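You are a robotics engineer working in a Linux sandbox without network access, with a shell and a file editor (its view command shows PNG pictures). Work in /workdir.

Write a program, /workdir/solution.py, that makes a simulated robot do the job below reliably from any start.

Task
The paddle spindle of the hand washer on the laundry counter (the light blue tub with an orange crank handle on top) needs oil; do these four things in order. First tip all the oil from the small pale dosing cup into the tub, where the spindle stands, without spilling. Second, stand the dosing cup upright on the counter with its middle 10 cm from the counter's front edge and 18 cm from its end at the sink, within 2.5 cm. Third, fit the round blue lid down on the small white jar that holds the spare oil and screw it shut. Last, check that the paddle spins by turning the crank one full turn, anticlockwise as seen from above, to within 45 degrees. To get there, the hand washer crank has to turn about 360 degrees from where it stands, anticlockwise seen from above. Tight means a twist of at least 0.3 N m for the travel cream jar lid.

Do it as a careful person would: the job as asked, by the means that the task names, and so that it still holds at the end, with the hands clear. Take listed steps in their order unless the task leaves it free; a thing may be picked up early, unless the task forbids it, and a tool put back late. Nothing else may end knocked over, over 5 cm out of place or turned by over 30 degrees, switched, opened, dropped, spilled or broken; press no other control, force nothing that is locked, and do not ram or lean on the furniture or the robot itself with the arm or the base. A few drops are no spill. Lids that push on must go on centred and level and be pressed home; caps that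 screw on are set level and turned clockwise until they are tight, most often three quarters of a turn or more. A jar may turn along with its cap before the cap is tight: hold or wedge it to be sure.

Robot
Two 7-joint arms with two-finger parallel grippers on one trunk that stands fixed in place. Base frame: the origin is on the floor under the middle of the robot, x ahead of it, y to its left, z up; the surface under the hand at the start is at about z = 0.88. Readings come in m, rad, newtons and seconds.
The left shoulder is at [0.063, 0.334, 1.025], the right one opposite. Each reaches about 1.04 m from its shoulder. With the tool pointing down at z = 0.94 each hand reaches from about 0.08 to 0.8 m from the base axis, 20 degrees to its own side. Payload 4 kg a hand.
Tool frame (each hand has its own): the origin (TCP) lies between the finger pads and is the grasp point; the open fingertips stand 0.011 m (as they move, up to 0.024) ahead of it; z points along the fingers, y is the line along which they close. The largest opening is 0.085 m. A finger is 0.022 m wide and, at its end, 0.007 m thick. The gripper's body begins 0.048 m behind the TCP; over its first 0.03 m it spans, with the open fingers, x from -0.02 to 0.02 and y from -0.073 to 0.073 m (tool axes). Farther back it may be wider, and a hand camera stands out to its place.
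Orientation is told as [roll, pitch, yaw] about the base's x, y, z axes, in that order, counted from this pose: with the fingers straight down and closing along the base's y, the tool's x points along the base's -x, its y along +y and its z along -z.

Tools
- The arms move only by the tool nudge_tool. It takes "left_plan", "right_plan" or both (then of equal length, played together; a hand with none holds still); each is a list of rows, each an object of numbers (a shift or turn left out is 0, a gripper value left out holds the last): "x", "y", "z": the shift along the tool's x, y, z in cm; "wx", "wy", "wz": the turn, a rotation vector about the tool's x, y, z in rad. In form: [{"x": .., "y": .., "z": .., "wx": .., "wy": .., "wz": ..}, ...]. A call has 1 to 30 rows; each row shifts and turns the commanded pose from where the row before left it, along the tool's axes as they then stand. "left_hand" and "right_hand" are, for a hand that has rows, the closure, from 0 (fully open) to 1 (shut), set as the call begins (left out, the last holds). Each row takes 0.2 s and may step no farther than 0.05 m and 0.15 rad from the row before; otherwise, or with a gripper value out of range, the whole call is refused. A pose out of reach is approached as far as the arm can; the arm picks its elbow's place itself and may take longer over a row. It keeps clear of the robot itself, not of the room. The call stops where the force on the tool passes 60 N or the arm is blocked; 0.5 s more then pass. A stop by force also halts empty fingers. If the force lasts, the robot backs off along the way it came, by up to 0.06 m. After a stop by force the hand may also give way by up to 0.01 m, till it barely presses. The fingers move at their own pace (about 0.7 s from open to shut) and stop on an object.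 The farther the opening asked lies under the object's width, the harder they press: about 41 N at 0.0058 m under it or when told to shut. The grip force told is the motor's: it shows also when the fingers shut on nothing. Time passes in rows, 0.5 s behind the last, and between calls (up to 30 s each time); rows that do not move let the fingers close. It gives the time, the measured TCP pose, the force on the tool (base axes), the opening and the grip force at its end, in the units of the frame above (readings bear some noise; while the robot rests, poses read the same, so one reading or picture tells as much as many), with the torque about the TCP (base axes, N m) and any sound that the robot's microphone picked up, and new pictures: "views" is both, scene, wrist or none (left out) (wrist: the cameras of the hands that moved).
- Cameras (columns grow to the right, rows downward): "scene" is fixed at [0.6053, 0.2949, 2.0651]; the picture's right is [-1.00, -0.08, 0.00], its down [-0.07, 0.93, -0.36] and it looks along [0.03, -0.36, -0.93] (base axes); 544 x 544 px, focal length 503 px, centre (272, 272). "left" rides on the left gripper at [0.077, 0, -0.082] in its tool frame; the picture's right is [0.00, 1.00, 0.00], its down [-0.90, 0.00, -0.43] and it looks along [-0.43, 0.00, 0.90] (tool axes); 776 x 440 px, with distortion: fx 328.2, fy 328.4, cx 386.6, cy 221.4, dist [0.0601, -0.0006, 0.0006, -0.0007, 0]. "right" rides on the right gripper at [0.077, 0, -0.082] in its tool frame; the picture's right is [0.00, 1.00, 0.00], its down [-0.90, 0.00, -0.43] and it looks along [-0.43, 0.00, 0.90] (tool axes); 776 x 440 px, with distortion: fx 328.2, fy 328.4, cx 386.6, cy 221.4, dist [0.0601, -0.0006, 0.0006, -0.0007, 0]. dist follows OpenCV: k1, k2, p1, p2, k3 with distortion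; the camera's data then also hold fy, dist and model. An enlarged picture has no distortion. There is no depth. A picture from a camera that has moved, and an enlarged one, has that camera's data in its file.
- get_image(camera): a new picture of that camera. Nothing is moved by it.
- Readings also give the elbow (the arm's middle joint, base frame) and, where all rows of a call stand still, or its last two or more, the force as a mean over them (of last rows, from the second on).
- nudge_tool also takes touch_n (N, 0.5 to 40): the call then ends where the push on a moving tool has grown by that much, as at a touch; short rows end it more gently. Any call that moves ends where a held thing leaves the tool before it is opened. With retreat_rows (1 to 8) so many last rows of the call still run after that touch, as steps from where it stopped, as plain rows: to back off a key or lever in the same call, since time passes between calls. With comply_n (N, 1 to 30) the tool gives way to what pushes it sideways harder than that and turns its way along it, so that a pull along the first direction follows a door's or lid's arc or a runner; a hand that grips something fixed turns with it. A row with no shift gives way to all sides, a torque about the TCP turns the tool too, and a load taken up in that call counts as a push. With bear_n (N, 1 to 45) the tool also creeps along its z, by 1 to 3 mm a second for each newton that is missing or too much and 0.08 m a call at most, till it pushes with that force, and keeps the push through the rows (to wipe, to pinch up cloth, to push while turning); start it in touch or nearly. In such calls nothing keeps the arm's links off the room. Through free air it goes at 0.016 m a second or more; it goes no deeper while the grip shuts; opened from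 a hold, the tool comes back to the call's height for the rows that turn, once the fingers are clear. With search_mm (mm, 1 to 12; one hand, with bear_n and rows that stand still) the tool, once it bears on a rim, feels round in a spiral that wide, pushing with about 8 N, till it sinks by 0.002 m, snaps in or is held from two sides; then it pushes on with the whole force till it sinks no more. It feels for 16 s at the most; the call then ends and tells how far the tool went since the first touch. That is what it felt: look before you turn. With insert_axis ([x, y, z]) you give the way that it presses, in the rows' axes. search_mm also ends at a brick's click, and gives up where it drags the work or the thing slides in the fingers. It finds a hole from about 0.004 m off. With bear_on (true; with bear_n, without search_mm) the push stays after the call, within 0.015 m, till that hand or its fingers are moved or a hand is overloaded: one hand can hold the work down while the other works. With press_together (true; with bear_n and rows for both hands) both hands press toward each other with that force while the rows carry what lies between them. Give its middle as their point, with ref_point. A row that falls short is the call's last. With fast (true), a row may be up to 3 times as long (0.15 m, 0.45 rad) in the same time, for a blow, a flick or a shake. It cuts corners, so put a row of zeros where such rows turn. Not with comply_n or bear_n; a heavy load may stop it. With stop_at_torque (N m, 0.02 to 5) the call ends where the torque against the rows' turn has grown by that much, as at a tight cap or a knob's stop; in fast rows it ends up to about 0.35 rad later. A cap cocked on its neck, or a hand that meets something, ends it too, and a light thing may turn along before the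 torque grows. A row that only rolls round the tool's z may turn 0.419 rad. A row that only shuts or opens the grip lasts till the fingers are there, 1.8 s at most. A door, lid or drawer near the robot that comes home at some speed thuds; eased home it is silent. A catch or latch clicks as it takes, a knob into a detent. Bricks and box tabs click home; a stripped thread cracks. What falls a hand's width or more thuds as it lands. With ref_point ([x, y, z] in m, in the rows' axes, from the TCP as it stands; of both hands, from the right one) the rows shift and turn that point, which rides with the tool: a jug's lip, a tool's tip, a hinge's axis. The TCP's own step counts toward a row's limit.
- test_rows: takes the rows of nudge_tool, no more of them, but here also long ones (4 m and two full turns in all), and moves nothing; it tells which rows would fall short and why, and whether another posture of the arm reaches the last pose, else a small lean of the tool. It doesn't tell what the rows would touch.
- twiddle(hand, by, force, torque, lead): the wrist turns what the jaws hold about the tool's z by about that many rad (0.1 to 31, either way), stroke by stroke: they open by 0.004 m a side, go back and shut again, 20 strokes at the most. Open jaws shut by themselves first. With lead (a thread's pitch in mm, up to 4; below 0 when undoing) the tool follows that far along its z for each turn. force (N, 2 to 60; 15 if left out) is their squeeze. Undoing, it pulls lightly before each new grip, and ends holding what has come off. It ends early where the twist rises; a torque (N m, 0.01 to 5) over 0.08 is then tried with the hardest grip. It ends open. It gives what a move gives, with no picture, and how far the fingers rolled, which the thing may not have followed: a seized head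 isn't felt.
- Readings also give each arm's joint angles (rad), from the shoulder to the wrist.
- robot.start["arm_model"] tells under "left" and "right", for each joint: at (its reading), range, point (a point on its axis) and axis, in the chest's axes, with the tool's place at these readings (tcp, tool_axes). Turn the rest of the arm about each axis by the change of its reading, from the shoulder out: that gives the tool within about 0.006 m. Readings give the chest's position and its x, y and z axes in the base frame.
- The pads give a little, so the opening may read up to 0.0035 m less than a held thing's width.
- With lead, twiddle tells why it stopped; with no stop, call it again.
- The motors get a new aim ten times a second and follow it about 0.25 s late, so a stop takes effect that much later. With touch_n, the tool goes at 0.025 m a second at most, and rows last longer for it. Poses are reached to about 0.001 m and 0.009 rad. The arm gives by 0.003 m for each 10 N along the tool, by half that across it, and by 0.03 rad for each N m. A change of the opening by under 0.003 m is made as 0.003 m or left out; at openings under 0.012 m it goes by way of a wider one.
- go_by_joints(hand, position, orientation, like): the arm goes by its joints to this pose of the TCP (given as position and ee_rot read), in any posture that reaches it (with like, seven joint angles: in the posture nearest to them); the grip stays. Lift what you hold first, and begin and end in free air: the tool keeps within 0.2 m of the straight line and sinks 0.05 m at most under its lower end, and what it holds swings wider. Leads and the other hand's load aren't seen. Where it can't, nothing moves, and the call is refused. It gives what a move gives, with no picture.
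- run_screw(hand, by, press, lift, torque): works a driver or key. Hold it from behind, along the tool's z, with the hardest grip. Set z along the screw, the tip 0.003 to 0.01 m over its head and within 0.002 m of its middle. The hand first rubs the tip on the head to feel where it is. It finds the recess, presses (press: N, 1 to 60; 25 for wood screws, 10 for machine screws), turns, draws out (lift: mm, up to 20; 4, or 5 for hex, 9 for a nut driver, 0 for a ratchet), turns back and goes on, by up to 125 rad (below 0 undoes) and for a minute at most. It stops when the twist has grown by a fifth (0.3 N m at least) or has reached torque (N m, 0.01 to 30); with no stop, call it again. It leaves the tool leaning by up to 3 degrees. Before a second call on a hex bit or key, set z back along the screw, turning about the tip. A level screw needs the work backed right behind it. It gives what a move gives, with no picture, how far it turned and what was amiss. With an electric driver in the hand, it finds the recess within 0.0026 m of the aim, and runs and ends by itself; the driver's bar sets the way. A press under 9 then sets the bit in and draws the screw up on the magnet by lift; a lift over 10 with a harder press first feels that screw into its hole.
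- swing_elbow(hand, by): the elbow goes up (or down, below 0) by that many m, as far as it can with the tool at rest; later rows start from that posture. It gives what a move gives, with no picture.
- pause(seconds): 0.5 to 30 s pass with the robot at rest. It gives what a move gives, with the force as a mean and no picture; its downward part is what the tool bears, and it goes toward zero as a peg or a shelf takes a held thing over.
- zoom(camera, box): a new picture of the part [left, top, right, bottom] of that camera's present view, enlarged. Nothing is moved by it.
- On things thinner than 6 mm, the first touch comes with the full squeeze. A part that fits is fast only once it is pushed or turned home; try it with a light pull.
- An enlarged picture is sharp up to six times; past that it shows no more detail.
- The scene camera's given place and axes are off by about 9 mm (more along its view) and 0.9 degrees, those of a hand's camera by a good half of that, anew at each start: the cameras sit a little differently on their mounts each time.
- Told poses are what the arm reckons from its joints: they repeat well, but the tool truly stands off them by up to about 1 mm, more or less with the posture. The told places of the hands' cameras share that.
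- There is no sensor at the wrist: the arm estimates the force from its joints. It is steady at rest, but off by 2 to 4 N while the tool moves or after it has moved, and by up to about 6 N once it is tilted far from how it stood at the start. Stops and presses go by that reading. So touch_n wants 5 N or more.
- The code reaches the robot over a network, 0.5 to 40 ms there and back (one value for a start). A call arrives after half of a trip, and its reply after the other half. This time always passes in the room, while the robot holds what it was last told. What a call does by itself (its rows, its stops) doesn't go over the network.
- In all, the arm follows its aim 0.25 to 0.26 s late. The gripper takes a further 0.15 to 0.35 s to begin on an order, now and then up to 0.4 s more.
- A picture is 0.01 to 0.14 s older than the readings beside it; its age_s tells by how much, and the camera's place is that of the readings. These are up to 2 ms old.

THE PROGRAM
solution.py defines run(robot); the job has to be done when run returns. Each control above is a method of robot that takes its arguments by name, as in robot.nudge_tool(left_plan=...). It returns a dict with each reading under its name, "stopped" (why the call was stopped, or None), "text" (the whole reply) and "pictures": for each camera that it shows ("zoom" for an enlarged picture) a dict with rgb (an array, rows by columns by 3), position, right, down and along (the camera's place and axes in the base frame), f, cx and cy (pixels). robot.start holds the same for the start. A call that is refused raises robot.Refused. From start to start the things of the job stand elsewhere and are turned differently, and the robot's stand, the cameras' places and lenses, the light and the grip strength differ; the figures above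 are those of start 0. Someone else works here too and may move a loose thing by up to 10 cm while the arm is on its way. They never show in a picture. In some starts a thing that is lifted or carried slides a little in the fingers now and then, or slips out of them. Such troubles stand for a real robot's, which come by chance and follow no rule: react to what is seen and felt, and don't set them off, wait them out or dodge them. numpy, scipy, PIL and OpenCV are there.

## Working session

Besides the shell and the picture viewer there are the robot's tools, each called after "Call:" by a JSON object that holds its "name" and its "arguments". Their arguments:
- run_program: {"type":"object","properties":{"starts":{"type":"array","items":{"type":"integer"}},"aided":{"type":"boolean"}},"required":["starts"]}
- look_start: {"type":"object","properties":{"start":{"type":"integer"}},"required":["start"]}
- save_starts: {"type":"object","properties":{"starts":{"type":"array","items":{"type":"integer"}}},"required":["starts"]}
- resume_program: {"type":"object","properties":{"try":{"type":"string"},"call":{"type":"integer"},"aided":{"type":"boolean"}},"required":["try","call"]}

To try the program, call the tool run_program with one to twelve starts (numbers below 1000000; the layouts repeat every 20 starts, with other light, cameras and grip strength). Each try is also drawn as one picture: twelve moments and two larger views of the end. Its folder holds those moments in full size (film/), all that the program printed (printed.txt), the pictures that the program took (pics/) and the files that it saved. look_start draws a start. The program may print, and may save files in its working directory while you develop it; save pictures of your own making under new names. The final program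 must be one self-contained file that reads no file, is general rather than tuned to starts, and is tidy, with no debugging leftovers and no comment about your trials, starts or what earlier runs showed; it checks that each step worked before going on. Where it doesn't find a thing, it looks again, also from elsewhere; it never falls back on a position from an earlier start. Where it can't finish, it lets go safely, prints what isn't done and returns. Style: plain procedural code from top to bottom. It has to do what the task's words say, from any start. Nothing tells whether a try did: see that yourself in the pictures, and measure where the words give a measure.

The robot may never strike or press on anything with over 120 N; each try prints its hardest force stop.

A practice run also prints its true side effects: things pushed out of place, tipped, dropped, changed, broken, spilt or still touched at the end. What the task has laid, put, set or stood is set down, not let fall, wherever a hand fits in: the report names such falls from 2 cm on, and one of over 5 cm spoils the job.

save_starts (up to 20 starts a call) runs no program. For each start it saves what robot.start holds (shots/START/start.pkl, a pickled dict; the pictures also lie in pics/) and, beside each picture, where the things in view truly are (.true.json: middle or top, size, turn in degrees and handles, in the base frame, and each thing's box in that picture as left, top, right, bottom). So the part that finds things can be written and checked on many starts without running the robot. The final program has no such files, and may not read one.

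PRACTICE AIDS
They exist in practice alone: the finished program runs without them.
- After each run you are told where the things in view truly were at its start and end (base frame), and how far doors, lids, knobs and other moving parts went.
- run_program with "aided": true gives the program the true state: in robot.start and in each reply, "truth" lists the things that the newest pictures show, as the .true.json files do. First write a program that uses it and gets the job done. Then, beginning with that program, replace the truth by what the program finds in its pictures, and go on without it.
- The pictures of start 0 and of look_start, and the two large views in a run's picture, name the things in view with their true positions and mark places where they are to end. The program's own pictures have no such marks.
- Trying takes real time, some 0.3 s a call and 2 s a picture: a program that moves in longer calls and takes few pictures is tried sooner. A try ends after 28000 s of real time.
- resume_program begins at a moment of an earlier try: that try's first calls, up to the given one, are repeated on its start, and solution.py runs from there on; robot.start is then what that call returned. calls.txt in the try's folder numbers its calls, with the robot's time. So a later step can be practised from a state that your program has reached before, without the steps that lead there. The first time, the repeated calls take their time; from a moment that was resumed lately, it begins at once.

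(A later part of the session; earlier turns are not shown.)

```bash
cd /workdir/dev; wc -l main.py; sed -n 1,330p main.py
```

```text
863 main.py
"""Oils the hand washer, stands the dosing cup, screws the jar shut and turns the crank once.

The left hand carries the cup and the lid; the right hand holds the jar and turns the crank.
Everything is found with the hand cameras. Lengths are in m, angles in degrees.
"""
import itertools

import cv2
import numpy as np
from scipy.ndimage import gaussian_filter1d
from scipy.optimize import least_squares
from scipy.signal import fftconvolve, find_peaks
from scipy.spatial.transform import Rotation

UP = np.array([0.0, 0.0, 1.0])
COUNTER = 0.88
SHOULDER = {"left": np.array([0.063, 0.334, 1.025]), "right": np.array([0.063, -0.334, 1.025])}
HAND_LENGTH = 0.3095  # from the wrist's middle to the TCP
CRANK_RADIUS = 0.063
SEATED_LID = 0.931

# Round things: height of the top, outer and inner radius there, least score that counts as found.
RIMS = {"cup": (0.935, 0.028, 0.0252, 0.42), "jar": (0.927, 0.026, 0.0218, 0.42),
        "lid": (0.892, 0.0283, None, 0.6), "tub": (1.04, 0.1295, 0.1262, 0.27)}
# How the left hand takes them: height of the TCP, leans in order of liking, roll, opening before.
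GRASPS = {"cup": (0.910, (55, 45, 38), 0, 0.085), "lid": (0.902, (0,), -126, 0.075)}
# The hand and the wrist as balls (x, y, z, radius) in the tool frame.
HAND = np.array(
    [[0, side * y, z, r] for side in (-1, 1)
     for y, z, r in ((0.036, 0.006, 0.014), (0.042, -0.018, 0.017), (0.052, -0.042, 0.021), (0.048, -0.07, 0.024))]
    + [[0, 0, -0.075, 0.027], [-0.038, 0, -0.095, 0.027], [0.081, 0, -0.094, 0.023]]
    + [[0.055, 0.025, -0.15, 0.025], [0.055, -0.025, -0.15, 0.025], [0, 0, -0.29, 0.06]]
    + [[0, 0, -z, 0.04] for z in (0.125, 0.155, 0.185, 0.215, 0.245)])
# Places to look from, for the left and the right hand: x, y, z, heading, lean, roll.
SURVEY = [((0.40, 0.20, 1.22, 0, 0, 90), (0.36, -0.20, 1.25, 0, 0, -90)),
          ((0.52, 0.18, 1.15, -20, 0, 0), (0.45, -0.18, 1.25, 20, 0, 0)),
          ((0.40, 0.24, 1.12, -10, 25, 0), (0.40, -0.12, 1.25, 35, 25, 0)),
          ((0.46, 0.10, 1.22, -30, 50, 0), (0.46, -0.27, 1.28, 10, 40, 0)),
          ((0.38, 0.34, 1.20, 0, 20, 0), (0.30, -0.30, 1.20, 0, 20, 0))]
SECOND_SURVEY = [((0.50, 0.36, 1.25, 0, 30, 0), (0.40, 0.02, 1.25, 40, 10, 0)),
                 ((0.40, 0.05, 1.25, -35, 20, 0), (0.50, -0.32, 1.33, 0, 35, 0)),
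                 ((0.32, 0.20, 1.22, -20, 15, 0), (0.36, -0.42, 1.22, 0, 10, 0))]
LOOKOUTS = [(0.38, -0.14), (0.52, -0.04), (0.36, 0.10), (0.52, 0.22), (0.36, 0.34)]
REST = {"left": (0.50, 0.42, 1.16, 10, 0, -45), "right": (0.45, -0.50, 1.25, 40, 50, 0)}
# A pose in free air for each arm, and the plain posture that it takes up there.
HUB = {"left": ((0.58, 0.10, 1.24, -25, 25, 0), [0.4, 0.3, 0, 1.0, 0, 1.4, 0]),
       "right": ((0.58, -0.28, 1.28, 6, 30, 0), [0.1, 0.2, 0, 1.1, 0, 1.3, 0])}

NOW = {}    # the newest readings
MOUNT = {}  # each camera's offset from its TCP and its turn, in the camera's told axes
PLACE = {}  # where the things were last seen
HELD = {}   # what the left hand carries, and the lean of its grip


class Stuck(Exception):
    """A step can't be finished."""


class Slipped(Stuck):
    """The carried thing has left the fingers."""


# ---------------------------------------------------------------- geometry

def pose(hand):
    turn = Rotation.from_euler("xyz", NOW[hand + "_ee_rot"]).as_matrix()
    return np.array(NOW[hand + "_position"]), turn @ np.diag([-1.0, 1.0, -1.0])


def aim(heading, lean=0.0, roll=0.0):
    """Tool axes with the fingers leaning from straight down toward a heading, the camera on top."""
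    return Rotation.from_euler("ZYZ", [heading, 180 - lean, 180 + roll], degrees=True).as_matrix()


def station(x, y, z, heading, lean, roll):
    return np.array([x, y, z]), aim(heading, lean, roll)


def way(heading):
    angle = np.radians(heading)
    return np.stack([np.cos(angle), np.sin(angle), 0 * angle], axis=-1)


def bearing(a, b):
    return np.degrees(np.arctan2(b[1] - a[1], b[0] - a[0]))


def at(p, z):
    return np.array([p[0], p[1], z])


def apart(a, b):
    return np.hypot(a[0] - b[0], a[1] - b[1])


def swung(p, R, centre, angle):
    """The pose turned anticlockwise about the upright axis through a centre."""
    turn = Rotation.from_euler("z", angle, degrees=True).as_matrix()
    return centre + turn @ (p - centre), turn @ R


def subdivide(poses, step=0.04, turn=0.13):
    fine = [poses[0]]
    for (p0, R0), (p1, R1) in zip(poses, poses[1:]):
        w = Rotation.from_matrix(R0.T @ R1).as_rotvec()
        n = int(max(np.linalg.norm(p1 - p0) / step, np.linalg.norm(w) / turn)) + 1
        fine += [(p0 + (p1 - p0) * i / n, R0 @ Rotation.from_rotvec(w * i / n).as_matrix()) for i in range(1, n + 1)]
    return fine


# ---------------------------------------------------------------- planning

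def washer_top():
    """Bridge, crank and handle as upright cylinders (x, y, radius, top)."""
    tub, bridge, crank = PLACE["tub"][:2], way(PLACE["bridge"])[:2], way(PLACE["crank"])[:2]
    return np.array([[*(tub + s * bridge), 0.02, 1.082] for s in np.arange(0, 0.13, 0.015)]
                    + [[*(tub + s * crank), 0.017, 1.098] for s in np.arange(0, 0.07, 0.015)]
                    + [[*(tub + CRANK_RADIUS * crank), 0.013, 1.15]])


def obstacles(*without):
    """The washer, the small things, the robot's trunk and the window sill as upright cylinders."""
    sill = PLACE["corner"] + 10.55 * way(PLACE["inward"])
    posts = [[*PLACE[kind][:2], RIMS[kind][1], PLACE[kind][2]] for kind in RIMS if kind not in (*without, *HELD)]
    return np.vstack([washer_top(), posts, [-0.06, 0, 0.08, 2.0], [*sill[:2], 10, 1.21]])


def clearance(balls, p, R, posts):
    centres = p + balls[:, :3] @ R.T
    beside = np.linalg.norm(centres[:, None, :2] - posts[:, :2], axis=2) - posts[:, 2]
    above = centres[:, None, 2] - posts[:, 3]
    return (np.hypot(beside.clip(0), above.clip(0)) - balls[:, 3:]).min()


def wrist(p, R):
    return p - HAND_LENGTH * R[:, 2]


def stretch(hand, p, R):
    return np.linalg.norm(wrist(p, R) - SHOULDER[hand])


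def free_grip(hand, tcp, leans, roll, room, posts):
    """Heading and lean of a grip that is clear of the obstacles and leaves the wrist some room from the shoulder.

    A grip from the side keeps the wrist bent, as a straight one flips over on the way.
    """
    outward = bearing(SHOULDER[hand], tcp)
    choices = []
    for off, lean in itertools.product(range(-100, 101, 5), leans):
        R = aim(outward + off, lean, roll)
        cramped = max(0, room - apart(wrist(tcp, R), SHOULDER[hand]))
        short = max(0, stretch(hand, tcp + 0.06 * UP, R) - 0.72, cramped - 0.06)
        tight = max(0, 0.035 - clearance(HAND, tcp, R, posts))
        if abs(roll - off) < 160 and (lean == 0 or abs(off) >= 30 or hand == "right"):
            cost = abs(off) + 2 * abs(lean - leans[0]) + 1500 * cramped + 20000 * short + 4000 * tight
            choices.append((cost, outward + off, lean))
    return min(choices)[1:]


def tipping_path(spot, heading, side, posts):
    """Poses that tip the held cup to one side with its lip over a spot, as low as the washer allows."""
    lean = HELD["cup"]
    axis = aim(0, lean).T @ UP
    rim = (RIMS["cup"][0] - GRASPS["cup"][0]) * axis
    balls = np.vstack([HAND, [*(rim - 0.012 * axis), 0.03], [*(rim - 0.04 * axis), 0.027]])
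    poses, heights = [], []
    for share in np.linspace(0, 1, 11):
        R = aim(heading, lean + share * (121 - 1.6 * lean), side * share * 137)
        mouth = R @ axis
        lip = mouth * mouth[2] - UP + max(0, 0.5 - 2 * share) * side * way(heading - 90)
        p = spot - R @ rim - RIMS["cup"][2] * lip / np.linalg.norm(lip)
        poses.append((p, R))
        clear = (z for z in np.arange(1.09, 1.3, 0.01) if clearance(balls, p + z * UP, R, posts) > 0.018)
        heights.append(next(clear, 1.3))
    return [(p + max(heights[max(0, i - 1):i + 2]) * UP, R) for i, (p, R) in enumerate(poses)]


def plan_pour():
    """The lowest tipping path whose stream misses the bridge, the crank and the tub's wall."""
    tub, top, posts = at(PLACE["tub"], 0), washer_top(), obstacles()
    best, least = None, np.inf
    for angle, off, side in itertools.product(range(0, 360, 15), (30, 20), (-1, 1)):
        spot = tub + 0.06 * way(angle)
        heading = bearing(SHOULDER["left"], spot) + side * off
        gap = min(min(0.11 - apart(p, tub), (apart(p, top.T) - top[:, 2]).min())
                  for p in (spot, spot + 0.02 * side * way(heading - 90)))
        if gap < 0.025:
            continue
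        path = tipping_path(spot, heading, side, posts)
        beyond = max(0, max(stretch("left", p, R) for p, R in path) - 0.70)
        cost = np.mean([p[2] for p, _ in path[4:9]]) - 2 * min(gap, 0.04) - 0.001 * off + 10 * beyond
        if cost < least:
            best, least = path, cost
    return best


# ---------------------------------------------------------------- moving

def send(robot, **arguments):
    """One call of the arms; tells why it was stopped, if it was."""
    NOW.update(robot.nudge_tool(**arguments))
    if HELD and (NOW["left_width"] < 0.035 or "left the tool" in str(NOW["stopped"])):
        kind, _ = HELD.popitem()
        PLACE[kind] = at(NOW["left_position"], RIMS[kind][0])
        raise Slipped(f"the {kind} slipped out of the fingers")
    return NOW["stopped"]


def move(robot, paths, step=0.04, turn=0.13, **options):
    """Takes each hand through its poses; tells why it was stopped, if it was."""
    plans = {}
    for hand, poses in paths.items():
        fine = subdivide([pose(hand), *poses], step, turn)
        rows = [(*(100 * R0.T @ (p1 - p0)), *Rotation.from_matrix(R0.T @ R1).as_rotvec())
                for (p0, R0), (p1, R1) in zip(fine, fine[1:])]
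        plans[hand + "_plan"] = [dict(zip(("x", "y", "z", "wx", "wy", "wz"), map(float, row))) for row in rows]
    length = max(map(len, plans.values()))
    for first in range(0, length, 30):
        part = {name: (rows + [{}] * (length - len(rows)))[first:first + 30] for name, rows in plans.items()}
        if send(robot, **part, **options):
            break
    return NOW["stopped"]


def go(robot, hand, poses, step=0.04, turn=0.13):
    """A move through free air that has to arrive."""
    for _ in range(3):
        if move(robot, {hand: poses}, step, turn):
            raise Stuck(f"the {hand} arm was stopped: {NOW['stopped']}")
        poses = poses[-1:]
        p, R = pose(hand)
        if np.linalg.norm(p - poses[0][0]) < 0.004 and Rotation.from_matrix(R.T @ poses[0][1]).magnitude() < 0.05:
            return
    raise Stuck(f"the {hand} arm doesn't reach {np.round(poses[0][0], 2)}")


def arc(hand, start, end):
    """Poses from one to another on which the wrist goes round the shoulder instead of cutting close by it."""
    turn = Rotation.from_matrix(start[1].T @ end[1]).as_rotvec()
    first, last = (at(wrist(*each) - SHOULDER[hand], 0) for each in (start, end))
    poses = []
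    for share in np.linspace(0, 1, 7):
        R = start[1] @ Rotation.from_rotvec(share * turn).as_matrix()
        out = first + share * (last - first)
        out *= np.interp(share, (0, 1), np.linalg.norm([first, last], axis=1)) / np.linalg.norm(out)
        poses.append((at(SHOULDER[hand] + out + HAND_LENGTH * R[:, 2], np.interp(share, (0, 1), (start[0][2], end[0][2]))), R))
    return poses


def crossing(hand, p, R, lowest=0.99):
    """The way to a pose: up as far as the things on the counter ask, across and down."""
    p0, R0 = pose(hand)
    posts = obstacles()
    balls, posts = np.vstack([HAND, [0, 0, 0, 0.04]]), posts[posts[:, 3] < 1.2]
    needed = min(0.015, *(clearance(balls, *each, posts) - 0.002 for each in ((at(p0, max(p0[2], lowest)), R0), (p, R))))
    for floor in lowest + np.arange(0, 0.25, 0.02):
        poses = arc(hand, (at(p0, max(p0[2], floor)), R0), (at(p, max(p[2], floor)), R))
        if all(clearance(balls, *each, posts) > needed for each in subdivide(poses)):
            break
    return poses + [(p, R)]


def travel(robot, hand, p, R, lowest=0.99, step=0.04):
    go(robot, hand, crossing(hand, p, R, lowest), step)


def straighten(robot, hand):
    """Long moves let the elbow sink and wind the wrist up; this restores the plain posture."""
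    place, posture = HUB[hand]
    p, R = station(*place)
    move(robot, {hand: crossing(hand, p, R)})
    if NOW["stopped"] or pose(hand)[0][2] < 1.2:
        raise Stuck(f"the {hand} arm doesn't get clear of the counter")
    turn = Rotation.from_matrix(R @ np.diag([-1.0, 1.0, -1.0])).as_euler("xyz")
    NOW.update(robot.go_by_joints(hand=hand, position=p.tolist(), orientation=turn.tolist(), like=posture))


def rise(robot, hand, by):
    p, R = pose(hand)
    go(robot, hand, [(p + by * UP, R)], step=0.02)


def grip(robot, hand, width):
    """Sets the opening and tells what it then reads."""
    send(robot, **{hand + "_plan": [{}], hand + "_hand": 1 - width / 0.085})
    return NOW[hand + "_width"]


def release(robot, width):
    HELD.clear()
    grip(robot, "left", width)


# ---------------------------------------------------------------- seeing

def view_of(hand):
    picture = NOW["pictures"][hand]
    axes = np.column_stack([picture["right"], picture["down"], picture["along"]])
    return dict(picture, hand=hand, tcp=pose(hand)[0], axes=axes, rgb=picture["rgb"].astype(np.float32))


def look(robot, *hands):
    send(robot, **{hand + "_plan": [{}] for hand in hands}, views="wrist")
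    return [view_of(hand) for hand in hands]


def camera(view, mounts=MOUNT):
    mount = mounts[view["hand"]]
    return view["tcp"] + view["axes"] @ mount[:3], view["axes"] @ Rotation.from_rotvec(mount[3:]).as_matrix()


def sample(view, points):
    """The colours that a view shows at a table of points, and which of them it sees beside its fingers."""
    origin, axes = camera(view)
    x, y, z = np.moveaxis(((points - origin) @ axes).astype(np.float32), -1, 0)
    ray = (x + 1j * y) / z.clip(1e-3)
    r2 = (ray.real ** 2 + ray.imag ** 2).clip(0, 4)
    k1, k2, p1, p2 = map(float, view["dist"][:4])
    ray = ray * (1 + k1 * r2 + k2 * r2 ** 2 + ray * (p2 - 1j * p1)) + 2 * r2 * (p2 + 1j * p1)
    u = (view["cx"] - 0.5 + view["f"] * ray.real).clip(-9, 9999).astype(np.float32)
    v = (view["cy"] - 0.5 + view["fy"] * ray.imag).clip(-9, 9999).astype(np.float32)
    height, width = view["rgb"].shape[:2]
    aside = abs(u - view["cx"])
    fingers = (aside > 105) & (v > view["cy"] + 35 + 0.45 * (aside - 140).clip(0))
    seen = (r2 < 4) & (u > 1) & (u < width - 2) & (v > 1) & (v < height - 10) & ~fingers
    return cv2.remap(view["rgb"], u, v, cv2.INTER_LINEAR, borderMode=cv2.BORDER_REPLICATE), seen


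def grid(low, high, z, step):
```

```bash
cd /workdir/dev; sed -n 330,620p main.py
```

```text
def grid(low, high, z, step):
    x, y = np.meshgrid(np.arange(low[0], high[0], step), np.arange(low[1], high[1], step), indexing="ij")
    return np.dstack([x, y, np.full_like(x, z)])


def tie_points(views, height, step=0.002, half=8, reach=9):
    """Spots on the counter that two views both show: the views' numbers and where each puts the spot."""
    points = grid((0.2, -0.45), (0.8, 0.7), height, step)
    plans, usable, ties = [], [], []
    for view in views:
        rgb, seen = sample(view, points)
        plans.append(cv2.GaussianBlur(rgb.mean(2), (0, 0), 0.8))
        usable.append(cv2.erode(seen.astype(np.uint8), np.ones((19, 19))))
    wide = half + reach
    for i, j in itertools.combinations(range(len(views)), 2):
        shared = np.pad((usable[i] & usable[j])[wide:-wide, wide:-wide], wide)
        corners = cv2.goodFeaturesToTrack(plans[i], 80, 0.02, 7, mask=shared, blockSize=7)
        for c, r in [] if corners is None else corners[:, 0].astype(int):
            match = cv2.matchTemplate(plans[j][r - wide:r + wide + 1, c - wide:c + wide + 1],
                                      plans[i][r - half:r + half + 1, c - half:c + half + 1], cv2.TM_CCOEFF_NORMED)
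            a, b = np.unravel_index(match.argmax(), match.shape)
            if match[a, b] < 0.93 or min(a, b) == 0 or max(a, b) == 2 * reach:
                continue
            m = match[a - 1:a + 2, b - 1:b + 2]
            skew = (m[0, 2] + m[2, 0] - m[0, 0] - m[2, 2]) / 4
            bend = np.array([[2 * m[1, 1] - m[0, 1] - m[2, 1], skew], [skew, 2 * m[1, 1] - m[1, 0] - m[1, 2]]])
            if np.linalg.eigvalsh(bend)[0] > 0.01:
                shift = np.linalg.solve(2 * bend, [m[2, 1] - m[0, 1], m[1, 2] - m[1, 0]]) + [a - reach, b - reach]
                ties.append((i, j, points[r, c], points[r, c] + at(shift * step, 0)))
    return ties


def calibrate(views):
    """Corrects the cameras' mounts so that the views agree on the flat things on the counter."""
    height = COUNTER + 0.003
    ties = tie_points(views, height)
    if len(ties) < 60:
        return False
    first, second, spot_first, spot_second = map(np.array, zip(*ties))
    origins, axes = map(np.array, zip(*map(camera, views)))
    rays = [(n, np.einsum("nji,nj->ni", axes[n], spot - origins[n]))
            for n, spot in ((first, spot_first), (second, spot_second))]
    told = np.r_[MOUNT["left"], MOUNT["right"]]

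    def misfit(x):
        origins, axes = map(np.array, zip(*(camera(view, {"left": x[:6], "right": x[6:]}) for view in views)))
        slants, spots = [], []
        for n, ray in rays:
            dx, dy, dz = np.einsum("nij,nj->in", axes[n], ray)
            slants.append((dx + 1j * dy) / -dz)
            spots.append(origins[n, 0] + 1j * origins[n, 1] + slants[-1] * (origins[n, 2] - height))
        parallax = slants[0] - slants[1]
        gap = (spots[0] - spots[1]) * abs(parallax) / parallax
        return np.r_[gap.imag / 0.0003, gap.real / np.hypot(0.0003, 0.001 * abs(parallax)),
                     (x - told) / np.tile(np.repeat([0.006, 0.012], 3), 2)]

    x = told
    for loss in ("soft_l1", "cauchy"):
        x = least_squares(misfit, x, loss=loss, x_scale=0.003).x
    MOUNT.update(left=x[:6], right=x[6:])
    return True


def shade(kind, rgb):
    """A value that is high on a thing's top: blueness for the lid, brightness for the pale rims."""
    return (rgb[..., 2] - rgb[..., 0]) / 128 if kind == "lid" else np.log(rgb.mean(-1) + 20)


def find_ring(views, kind, near=None, reach=0.12, top=None):
    """The place where the views show a thing's round top best, or None."""
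    height, outer, inner, enough = RIMS[kind]
    step = 0.003 if kind == "tub" else 0.002 if near is None else 0.001
    low, high = ((0.12, -0.56), (0.98, 0.66)) if near is None else (near - reach - outer, near + reach + outer)
    points = grid(low, high, top or height, step)
    span = np.arange(-int(outer / step) - 3, int(outer / step) + 4) * step
    offset = span[:, None] + 1j * span + 1e-9
    ring = np.exp(-((abs(offset) - outer) / step - 0.3) ** 2)
    if inner:
        ring -= np.exp(-((abs(offset) - inner) / step + 0.3) ** 2)
    ring /= abs(ring).sum()
    outward = np.conj(offset) / abs(offset)
    edges, lines, cover = 0, 0, 0.0
    for view in views:
        rgb, seen = sample(view, points)
        dx, dy = np.gradient(cv2.GaussianBlur(shade(kind, rgb), (0, 0), 0.7))
        edge = seen * (dx + 1j * dy) / np.sqrt(dx ** 2 + dy ** 2 + 0.03 ** 2)
        edges, lines, cover = edges + edge, lines + edge ** 2, cover + seen
    score = fftconvolve(edges, outward * ring, "same").real + fftconvolve(lines, outward ** 2 * abs(ring), "same").real
    score /= 2 * fftconvolve(cover, abs(ring), "same") + 0.1 + 0.1 * len(views)
    other = PLACE.get({"cup": "jar", "jar": "cup"}.get(kind))
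    if other is not None:
        score[np.linalg.norm(points[..., :2] - other[:2], axis=2) < 0.035] = 0
    best = np.unravel_index(score.argmax(), score.shape)
    return points[best] if score[best] > enough else None


def fit_ring(view, kind, centre):
    """Centre, radius and fit (0 to 1) of the outline of a thing's top, from a near guess."""
    centre, radius = centre.copy(), RIMS[kind][1]
    spokes = way(np.arange(0, 360, 4))
    model = spokes + UP
    for reach in (0.004, 0.0025, 0.0015):
        along = np.arange(-reach - 0.001, reach + 0.0011, 0.0002)
        rgb, seen = sample(view, centre + (radius + along)[:, None] * spokes[:, None])
        fall = -gaussian_filter1d(shade(kind, rgb), 1.5, order=1)[:, 5:-5]
        edge, clear = along[5:-5][fall.argmax(1)], seen.all(1) * (50 * fall.max(1)).clip(0, 1)
        change = np.zeros(3)
        for scale in (0.003, 0.002, 0.001, 0.0007, 0.0005, 0.0005):
            weight = clear / (1 + ((edge - model @ change) / scale) ** 2) ** 2
            change = np.linalg.solve(model.T * weight @ model + 0.01 * np.eye(3), model.T @ (weight * edge))
        centre[:2] += change[:2]
        radius += change[2]
    return centre, radius, weight.mean()


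def measure(view, kind, near, reach=0.12, top=None):
    """The exact place of a thing's top in a close view, or None."""
    rough = find_ring([view], kind, near, reach, top)
    if rough is None:
        return None
    centre, radius, fit = fit_ring(view, kind, rough)
    return centre if fit > 0.2 and abs(radius - RIMS[kind][1]) < 0.002 else None


def find_washer(views):
    """Notes the tub's middle and the directions of its crank and its bridge; tells whether it could."""
    tub = find_ring(views, "tub")
    if tub is None:
        return False
    ahead, aside = way(np.arange(360))[:, None], way(np.arange(360) + 90)[:, None]
    rod = np.array([0.008 * way(a) + z * UP for a in range(0, 360, 45) for z in np.linspace(1.105, 1.145, 5)])
    bar = at(tub, 1.08) + np.linspace(0.08, 0.115, 8)[:, None] * ahead
    orange, white, cover = np.zeros((3, 360))
    for view in views:
        rgb, seen = sample(view, at(tub, 0) + CRANK_RADIUS * ahead + rod)
        orange += (seen & (rgb[..., 0] > 1.2 * rgb[..., 1]) & (rgb[..., 0] > 1.6 * rgb[..., 2])).mean(1)
        cover += seen.mean(1)
        strips = [sample(view, bar + s * aside) for s in (-0.027, -0.009, 0.009, 0.027)]
        red = np.array([np.log(rgb[..., 0] + 20) for rgb, _ in strips])
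        white += ((red[1:3].min(0) - red[::3].max(0)) * np.all([seen for _, seen in strips], 0)).mean(1)
    orange, white = gaussian_filter1d([orange / (cover + 0.2), white], 4, mode="wrap")
    if orange.max() < 0.45 or white.max() < 0.08:
        return False
    PLACE.update(tub=tub, crank=float(orange.argmax()), bridge=float(white.argmax()))
    return True


def first_line(points, lines, normal, within):
    """Distance along a normal, and strength, of the farthest long straight edge across it."""
    distance = points[within] @ way(normal)
    bins = np.round((distance - distance.min()) / 0.002).astype(int)
    count = np.bincount(bins)
    across = (lines[within] * np.exp(-2j * np.radians(normal))).real.clip(0)
    strength = np.bincount(bins, across) / count.clip(count.max() / 2)
    peaks, _ = find_peaks(strength, height=0.6 * strength.max(), prominence=0.15)
    return (distance.min() + 0.002 * peaks[-1], strength[peaks[-1]]) if len(peaks) else (0, 0)


def find_counter(views):
    """Notes the counter's front corner at the sink and the way inward; tells whether it could."""
    points = grid((0.12, -0.58), (0.68, 0.3), COUNTER, 0.002)
    layers = []
    for view in views:
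        rgb, seen = sample(view, points)
        dx, dy = np.gradient(np.log(cv2.GaussianBlur(rgb, (0, 0), 0.8) + 15), axis=(0, 1))
        layers.append(np.where(seen, ((dx + 1j * dy) ** 2).sum(2) / (dx ** 2 + dy ** 2 + 0.02 ** 2).sum(2), np.nan))
    layers = np.array(layers)
    shown = (~np.isnan(layers)).sum(0) > 1
    lines = np.zeros(shown.shape, complex)
    lines[shown] = np.nanmedian(layers.real[:, shown], 0) + 1j * np.nanmedian(layers.imag[:, shown], 0)
    in_front = shown & (points[..., 0] < 0.5) & (points[..., 1] > -0.25)
    fronts = {normal: first_line(points, lines, normal, in_front) for normal in np.arange(-8, 8.1, 0.5)}
    inward = max(fronts, key=lambda normal: fronts[normal][1])
    front, front_strength = fronts[inward]
    depth = points @ way(inward) - front
    end, end_strength = first_line(points, lines, inward + 90, shown & (depth > 0) & (depth < 0.3) & (points[..., 1] < -0.15))
    if min(front_strength, end_strength) < 0.4:
        return False
    PLACE.update(corner=front * way(inward) + end * way(inward + 90), inward=inward)
    return True


def find_cloth(views):
    """The heading from a coloured cloth that lies against the cup's foot to the cup, or None."""
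    cup = PLACE["cup"]
    points = grid(cup - 0.1, cup + 0.1, COUNTER + 0.006, 0.002)
    rgb, seen = map(np.array, zip(*(sample(view, points) for view in views)))
    coloured = (seen & (np.ptp(rgb, axis=3) > 0.45 * (rgb.max(3) + 15))).sum(0) > 0.6 * seen.sum(0)
    cloth = points[cv2.medianBlur(coloured.astype(np.uint8), 3) > 0]
    cloth = cloth[(apart(cloth.T, cup) < 0.07) & (apart(cloth.T, cup) > 0.02) & (apart(cloth.T, PLACE["lid"]) > 0.04)]
    if len(cloth) < 250:
        return None
    outline = cv2.convexHull((cloth - cup)[:, :2].astype(np.float32))
    return bearing(cloth.mean(0), cup) if cv2.pointPolygonTest(outline, (0, 0), True) > -0.031 else None


def oil_in_cup(view):
    """Whether the floor of the held cup looks olive rather than grey."""
    floor = at(view["tcp"], view["tcp"][2] - 0.02) + np.linspace(0.002, 0.012, 6)[:, None, None] * way(np.arange(0, 360, 20))
    rgb, _ = sample(view, floor)
    return (rgb[..., 1] > 1.4 * rgb[..., 2]).mean() > 0.3


def search(robot, kind):
    """Looks over the counter for a thing that isn't where it was, from the nearest lookout on."""
    views = []
    for spot in sorted(LOOKOUTS, key=lambda spot: apart(spot, PLACE[kind])):
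        travel(robot, "left", at(spot, 1.18), aim(bearing(SHOULDER["left"], spot), 0 if HELD else 15))
        views += look(robot, "left")
        found = find_ring(views, kind)
        if found is not None and len(views) > 1:
            PLACE[kind] = found
            return
    raise Stuck(f"the {kind} isn't to be seen")


def still_there(robot, view, kind, within=0.015):
    """Notes where a thing stands now, searching if need be; tells whether that is near its old place."""
    found = measure(view, kind, PLACE[kind])
    if found is None:
        search(robot, kind)
        return False
    moved = apart(found, PLACE[kind])
    PLACE[kind] = found
    return moved < within


def look_at_washer(robot):
    views = []
    for back, turn in ((0.07, 10), (0.14, -10), (0.16, 40)):
        travel(robot, "right", at(PLACE["tub"], 1.3) - back * way(turn), aim(turn, 35))
        views += look(robot, "right")
        if find_washer(views):
            return
    raise Stuck("the washer isn't to be seen")


# ---------------------------------------------------------------- the steps

def survey(robot):
    """Looks at the counter from several sides, calibrates the cameras and finds all the things."""
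    views = [view_of("left"), view_of("right")]
    for view in views:
        MOUNT[view["hand"]] = np.r_[(view["position"] - view["tcp"]) @ view["axes"], 0, 0, 0]
    for stations in (SURVEY, SECOND_SURVEY):
        for left, right in stations:
            if move(robot, {"left": [station(*left)], "right": [station(*right)]}):
                raise Stuck(f"the arms were stopped: {NOW['stopped']}")
            views += look(robot, "left", "right")
        calibrated = calibrate(views)
        for kind in ("cup", "jar", "lid"):
            PLACE[kind] = find_ring(views, kind)
        missing = [kind for kind in ("cup", "jar", "lid") if PLACE[kind] is None]
        missing += [name for name, find in (("washer", find_washer), ("counter's edges", find_counter)) if not find(views)]
        if calibrated and not missing:
            break
    if missing:
        raise Stuck("not found: " + ", ".join(missing))
    PLACE["cloth"] = find_cloth(views)
    go(robot, "right", [station(*REST["right"])])


def take(robot, kind, special=None):
    """Finds the cup or the lid again from close by and grips it with the left hand.

    A special grip is given as the TCP's height, the heading and the lean.
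    """
    height, leans, roll, opening = GRASPS[kind]
    straighten(robot, "left")
    for _ in range(8):
        grip(robot, "left", 0.085)
        usual = height, *free_grip("left", at(PLACE[kind], height), leans, roll, 0.33, obstacles(kind))
        height, heading, lean = special or usual
        R = aim(heading, lean, roll)
        travel(robot, "left", at(PLACE[kind], height + 0.09) - 0.04 * at(R[:, 0], 0), R)
        NOW.update(robot.swing_elbow(hand="left", by=0.2))
        if not still_there(robot, *look(robot, "left"), kind):
            continue
        grasp = at(PLACE[kind], height)
        go(robot, "left", [(at(grasp, RIMS[kind][0] + 0.03), R)])
        grip(robot, "left", opening)
        if not move(robot, {"left": [(grasp, R)]}, step=0.005, touch_n=10):
            found = measure(*look(robot, "left"), kind, PLACE[kind], reach=0.01)
            if found is not None and apart(found, grasp) < 0.006 and abs(grip(robot, "left", 0) - 0.055) < 0.008:
                HELD[kind] = lean
                return
        grip(robot, "left", 0.085)
        rise(robot, "left", 0.07)
    raise Stuck(f"the {kind} couldn't be gripped")
```

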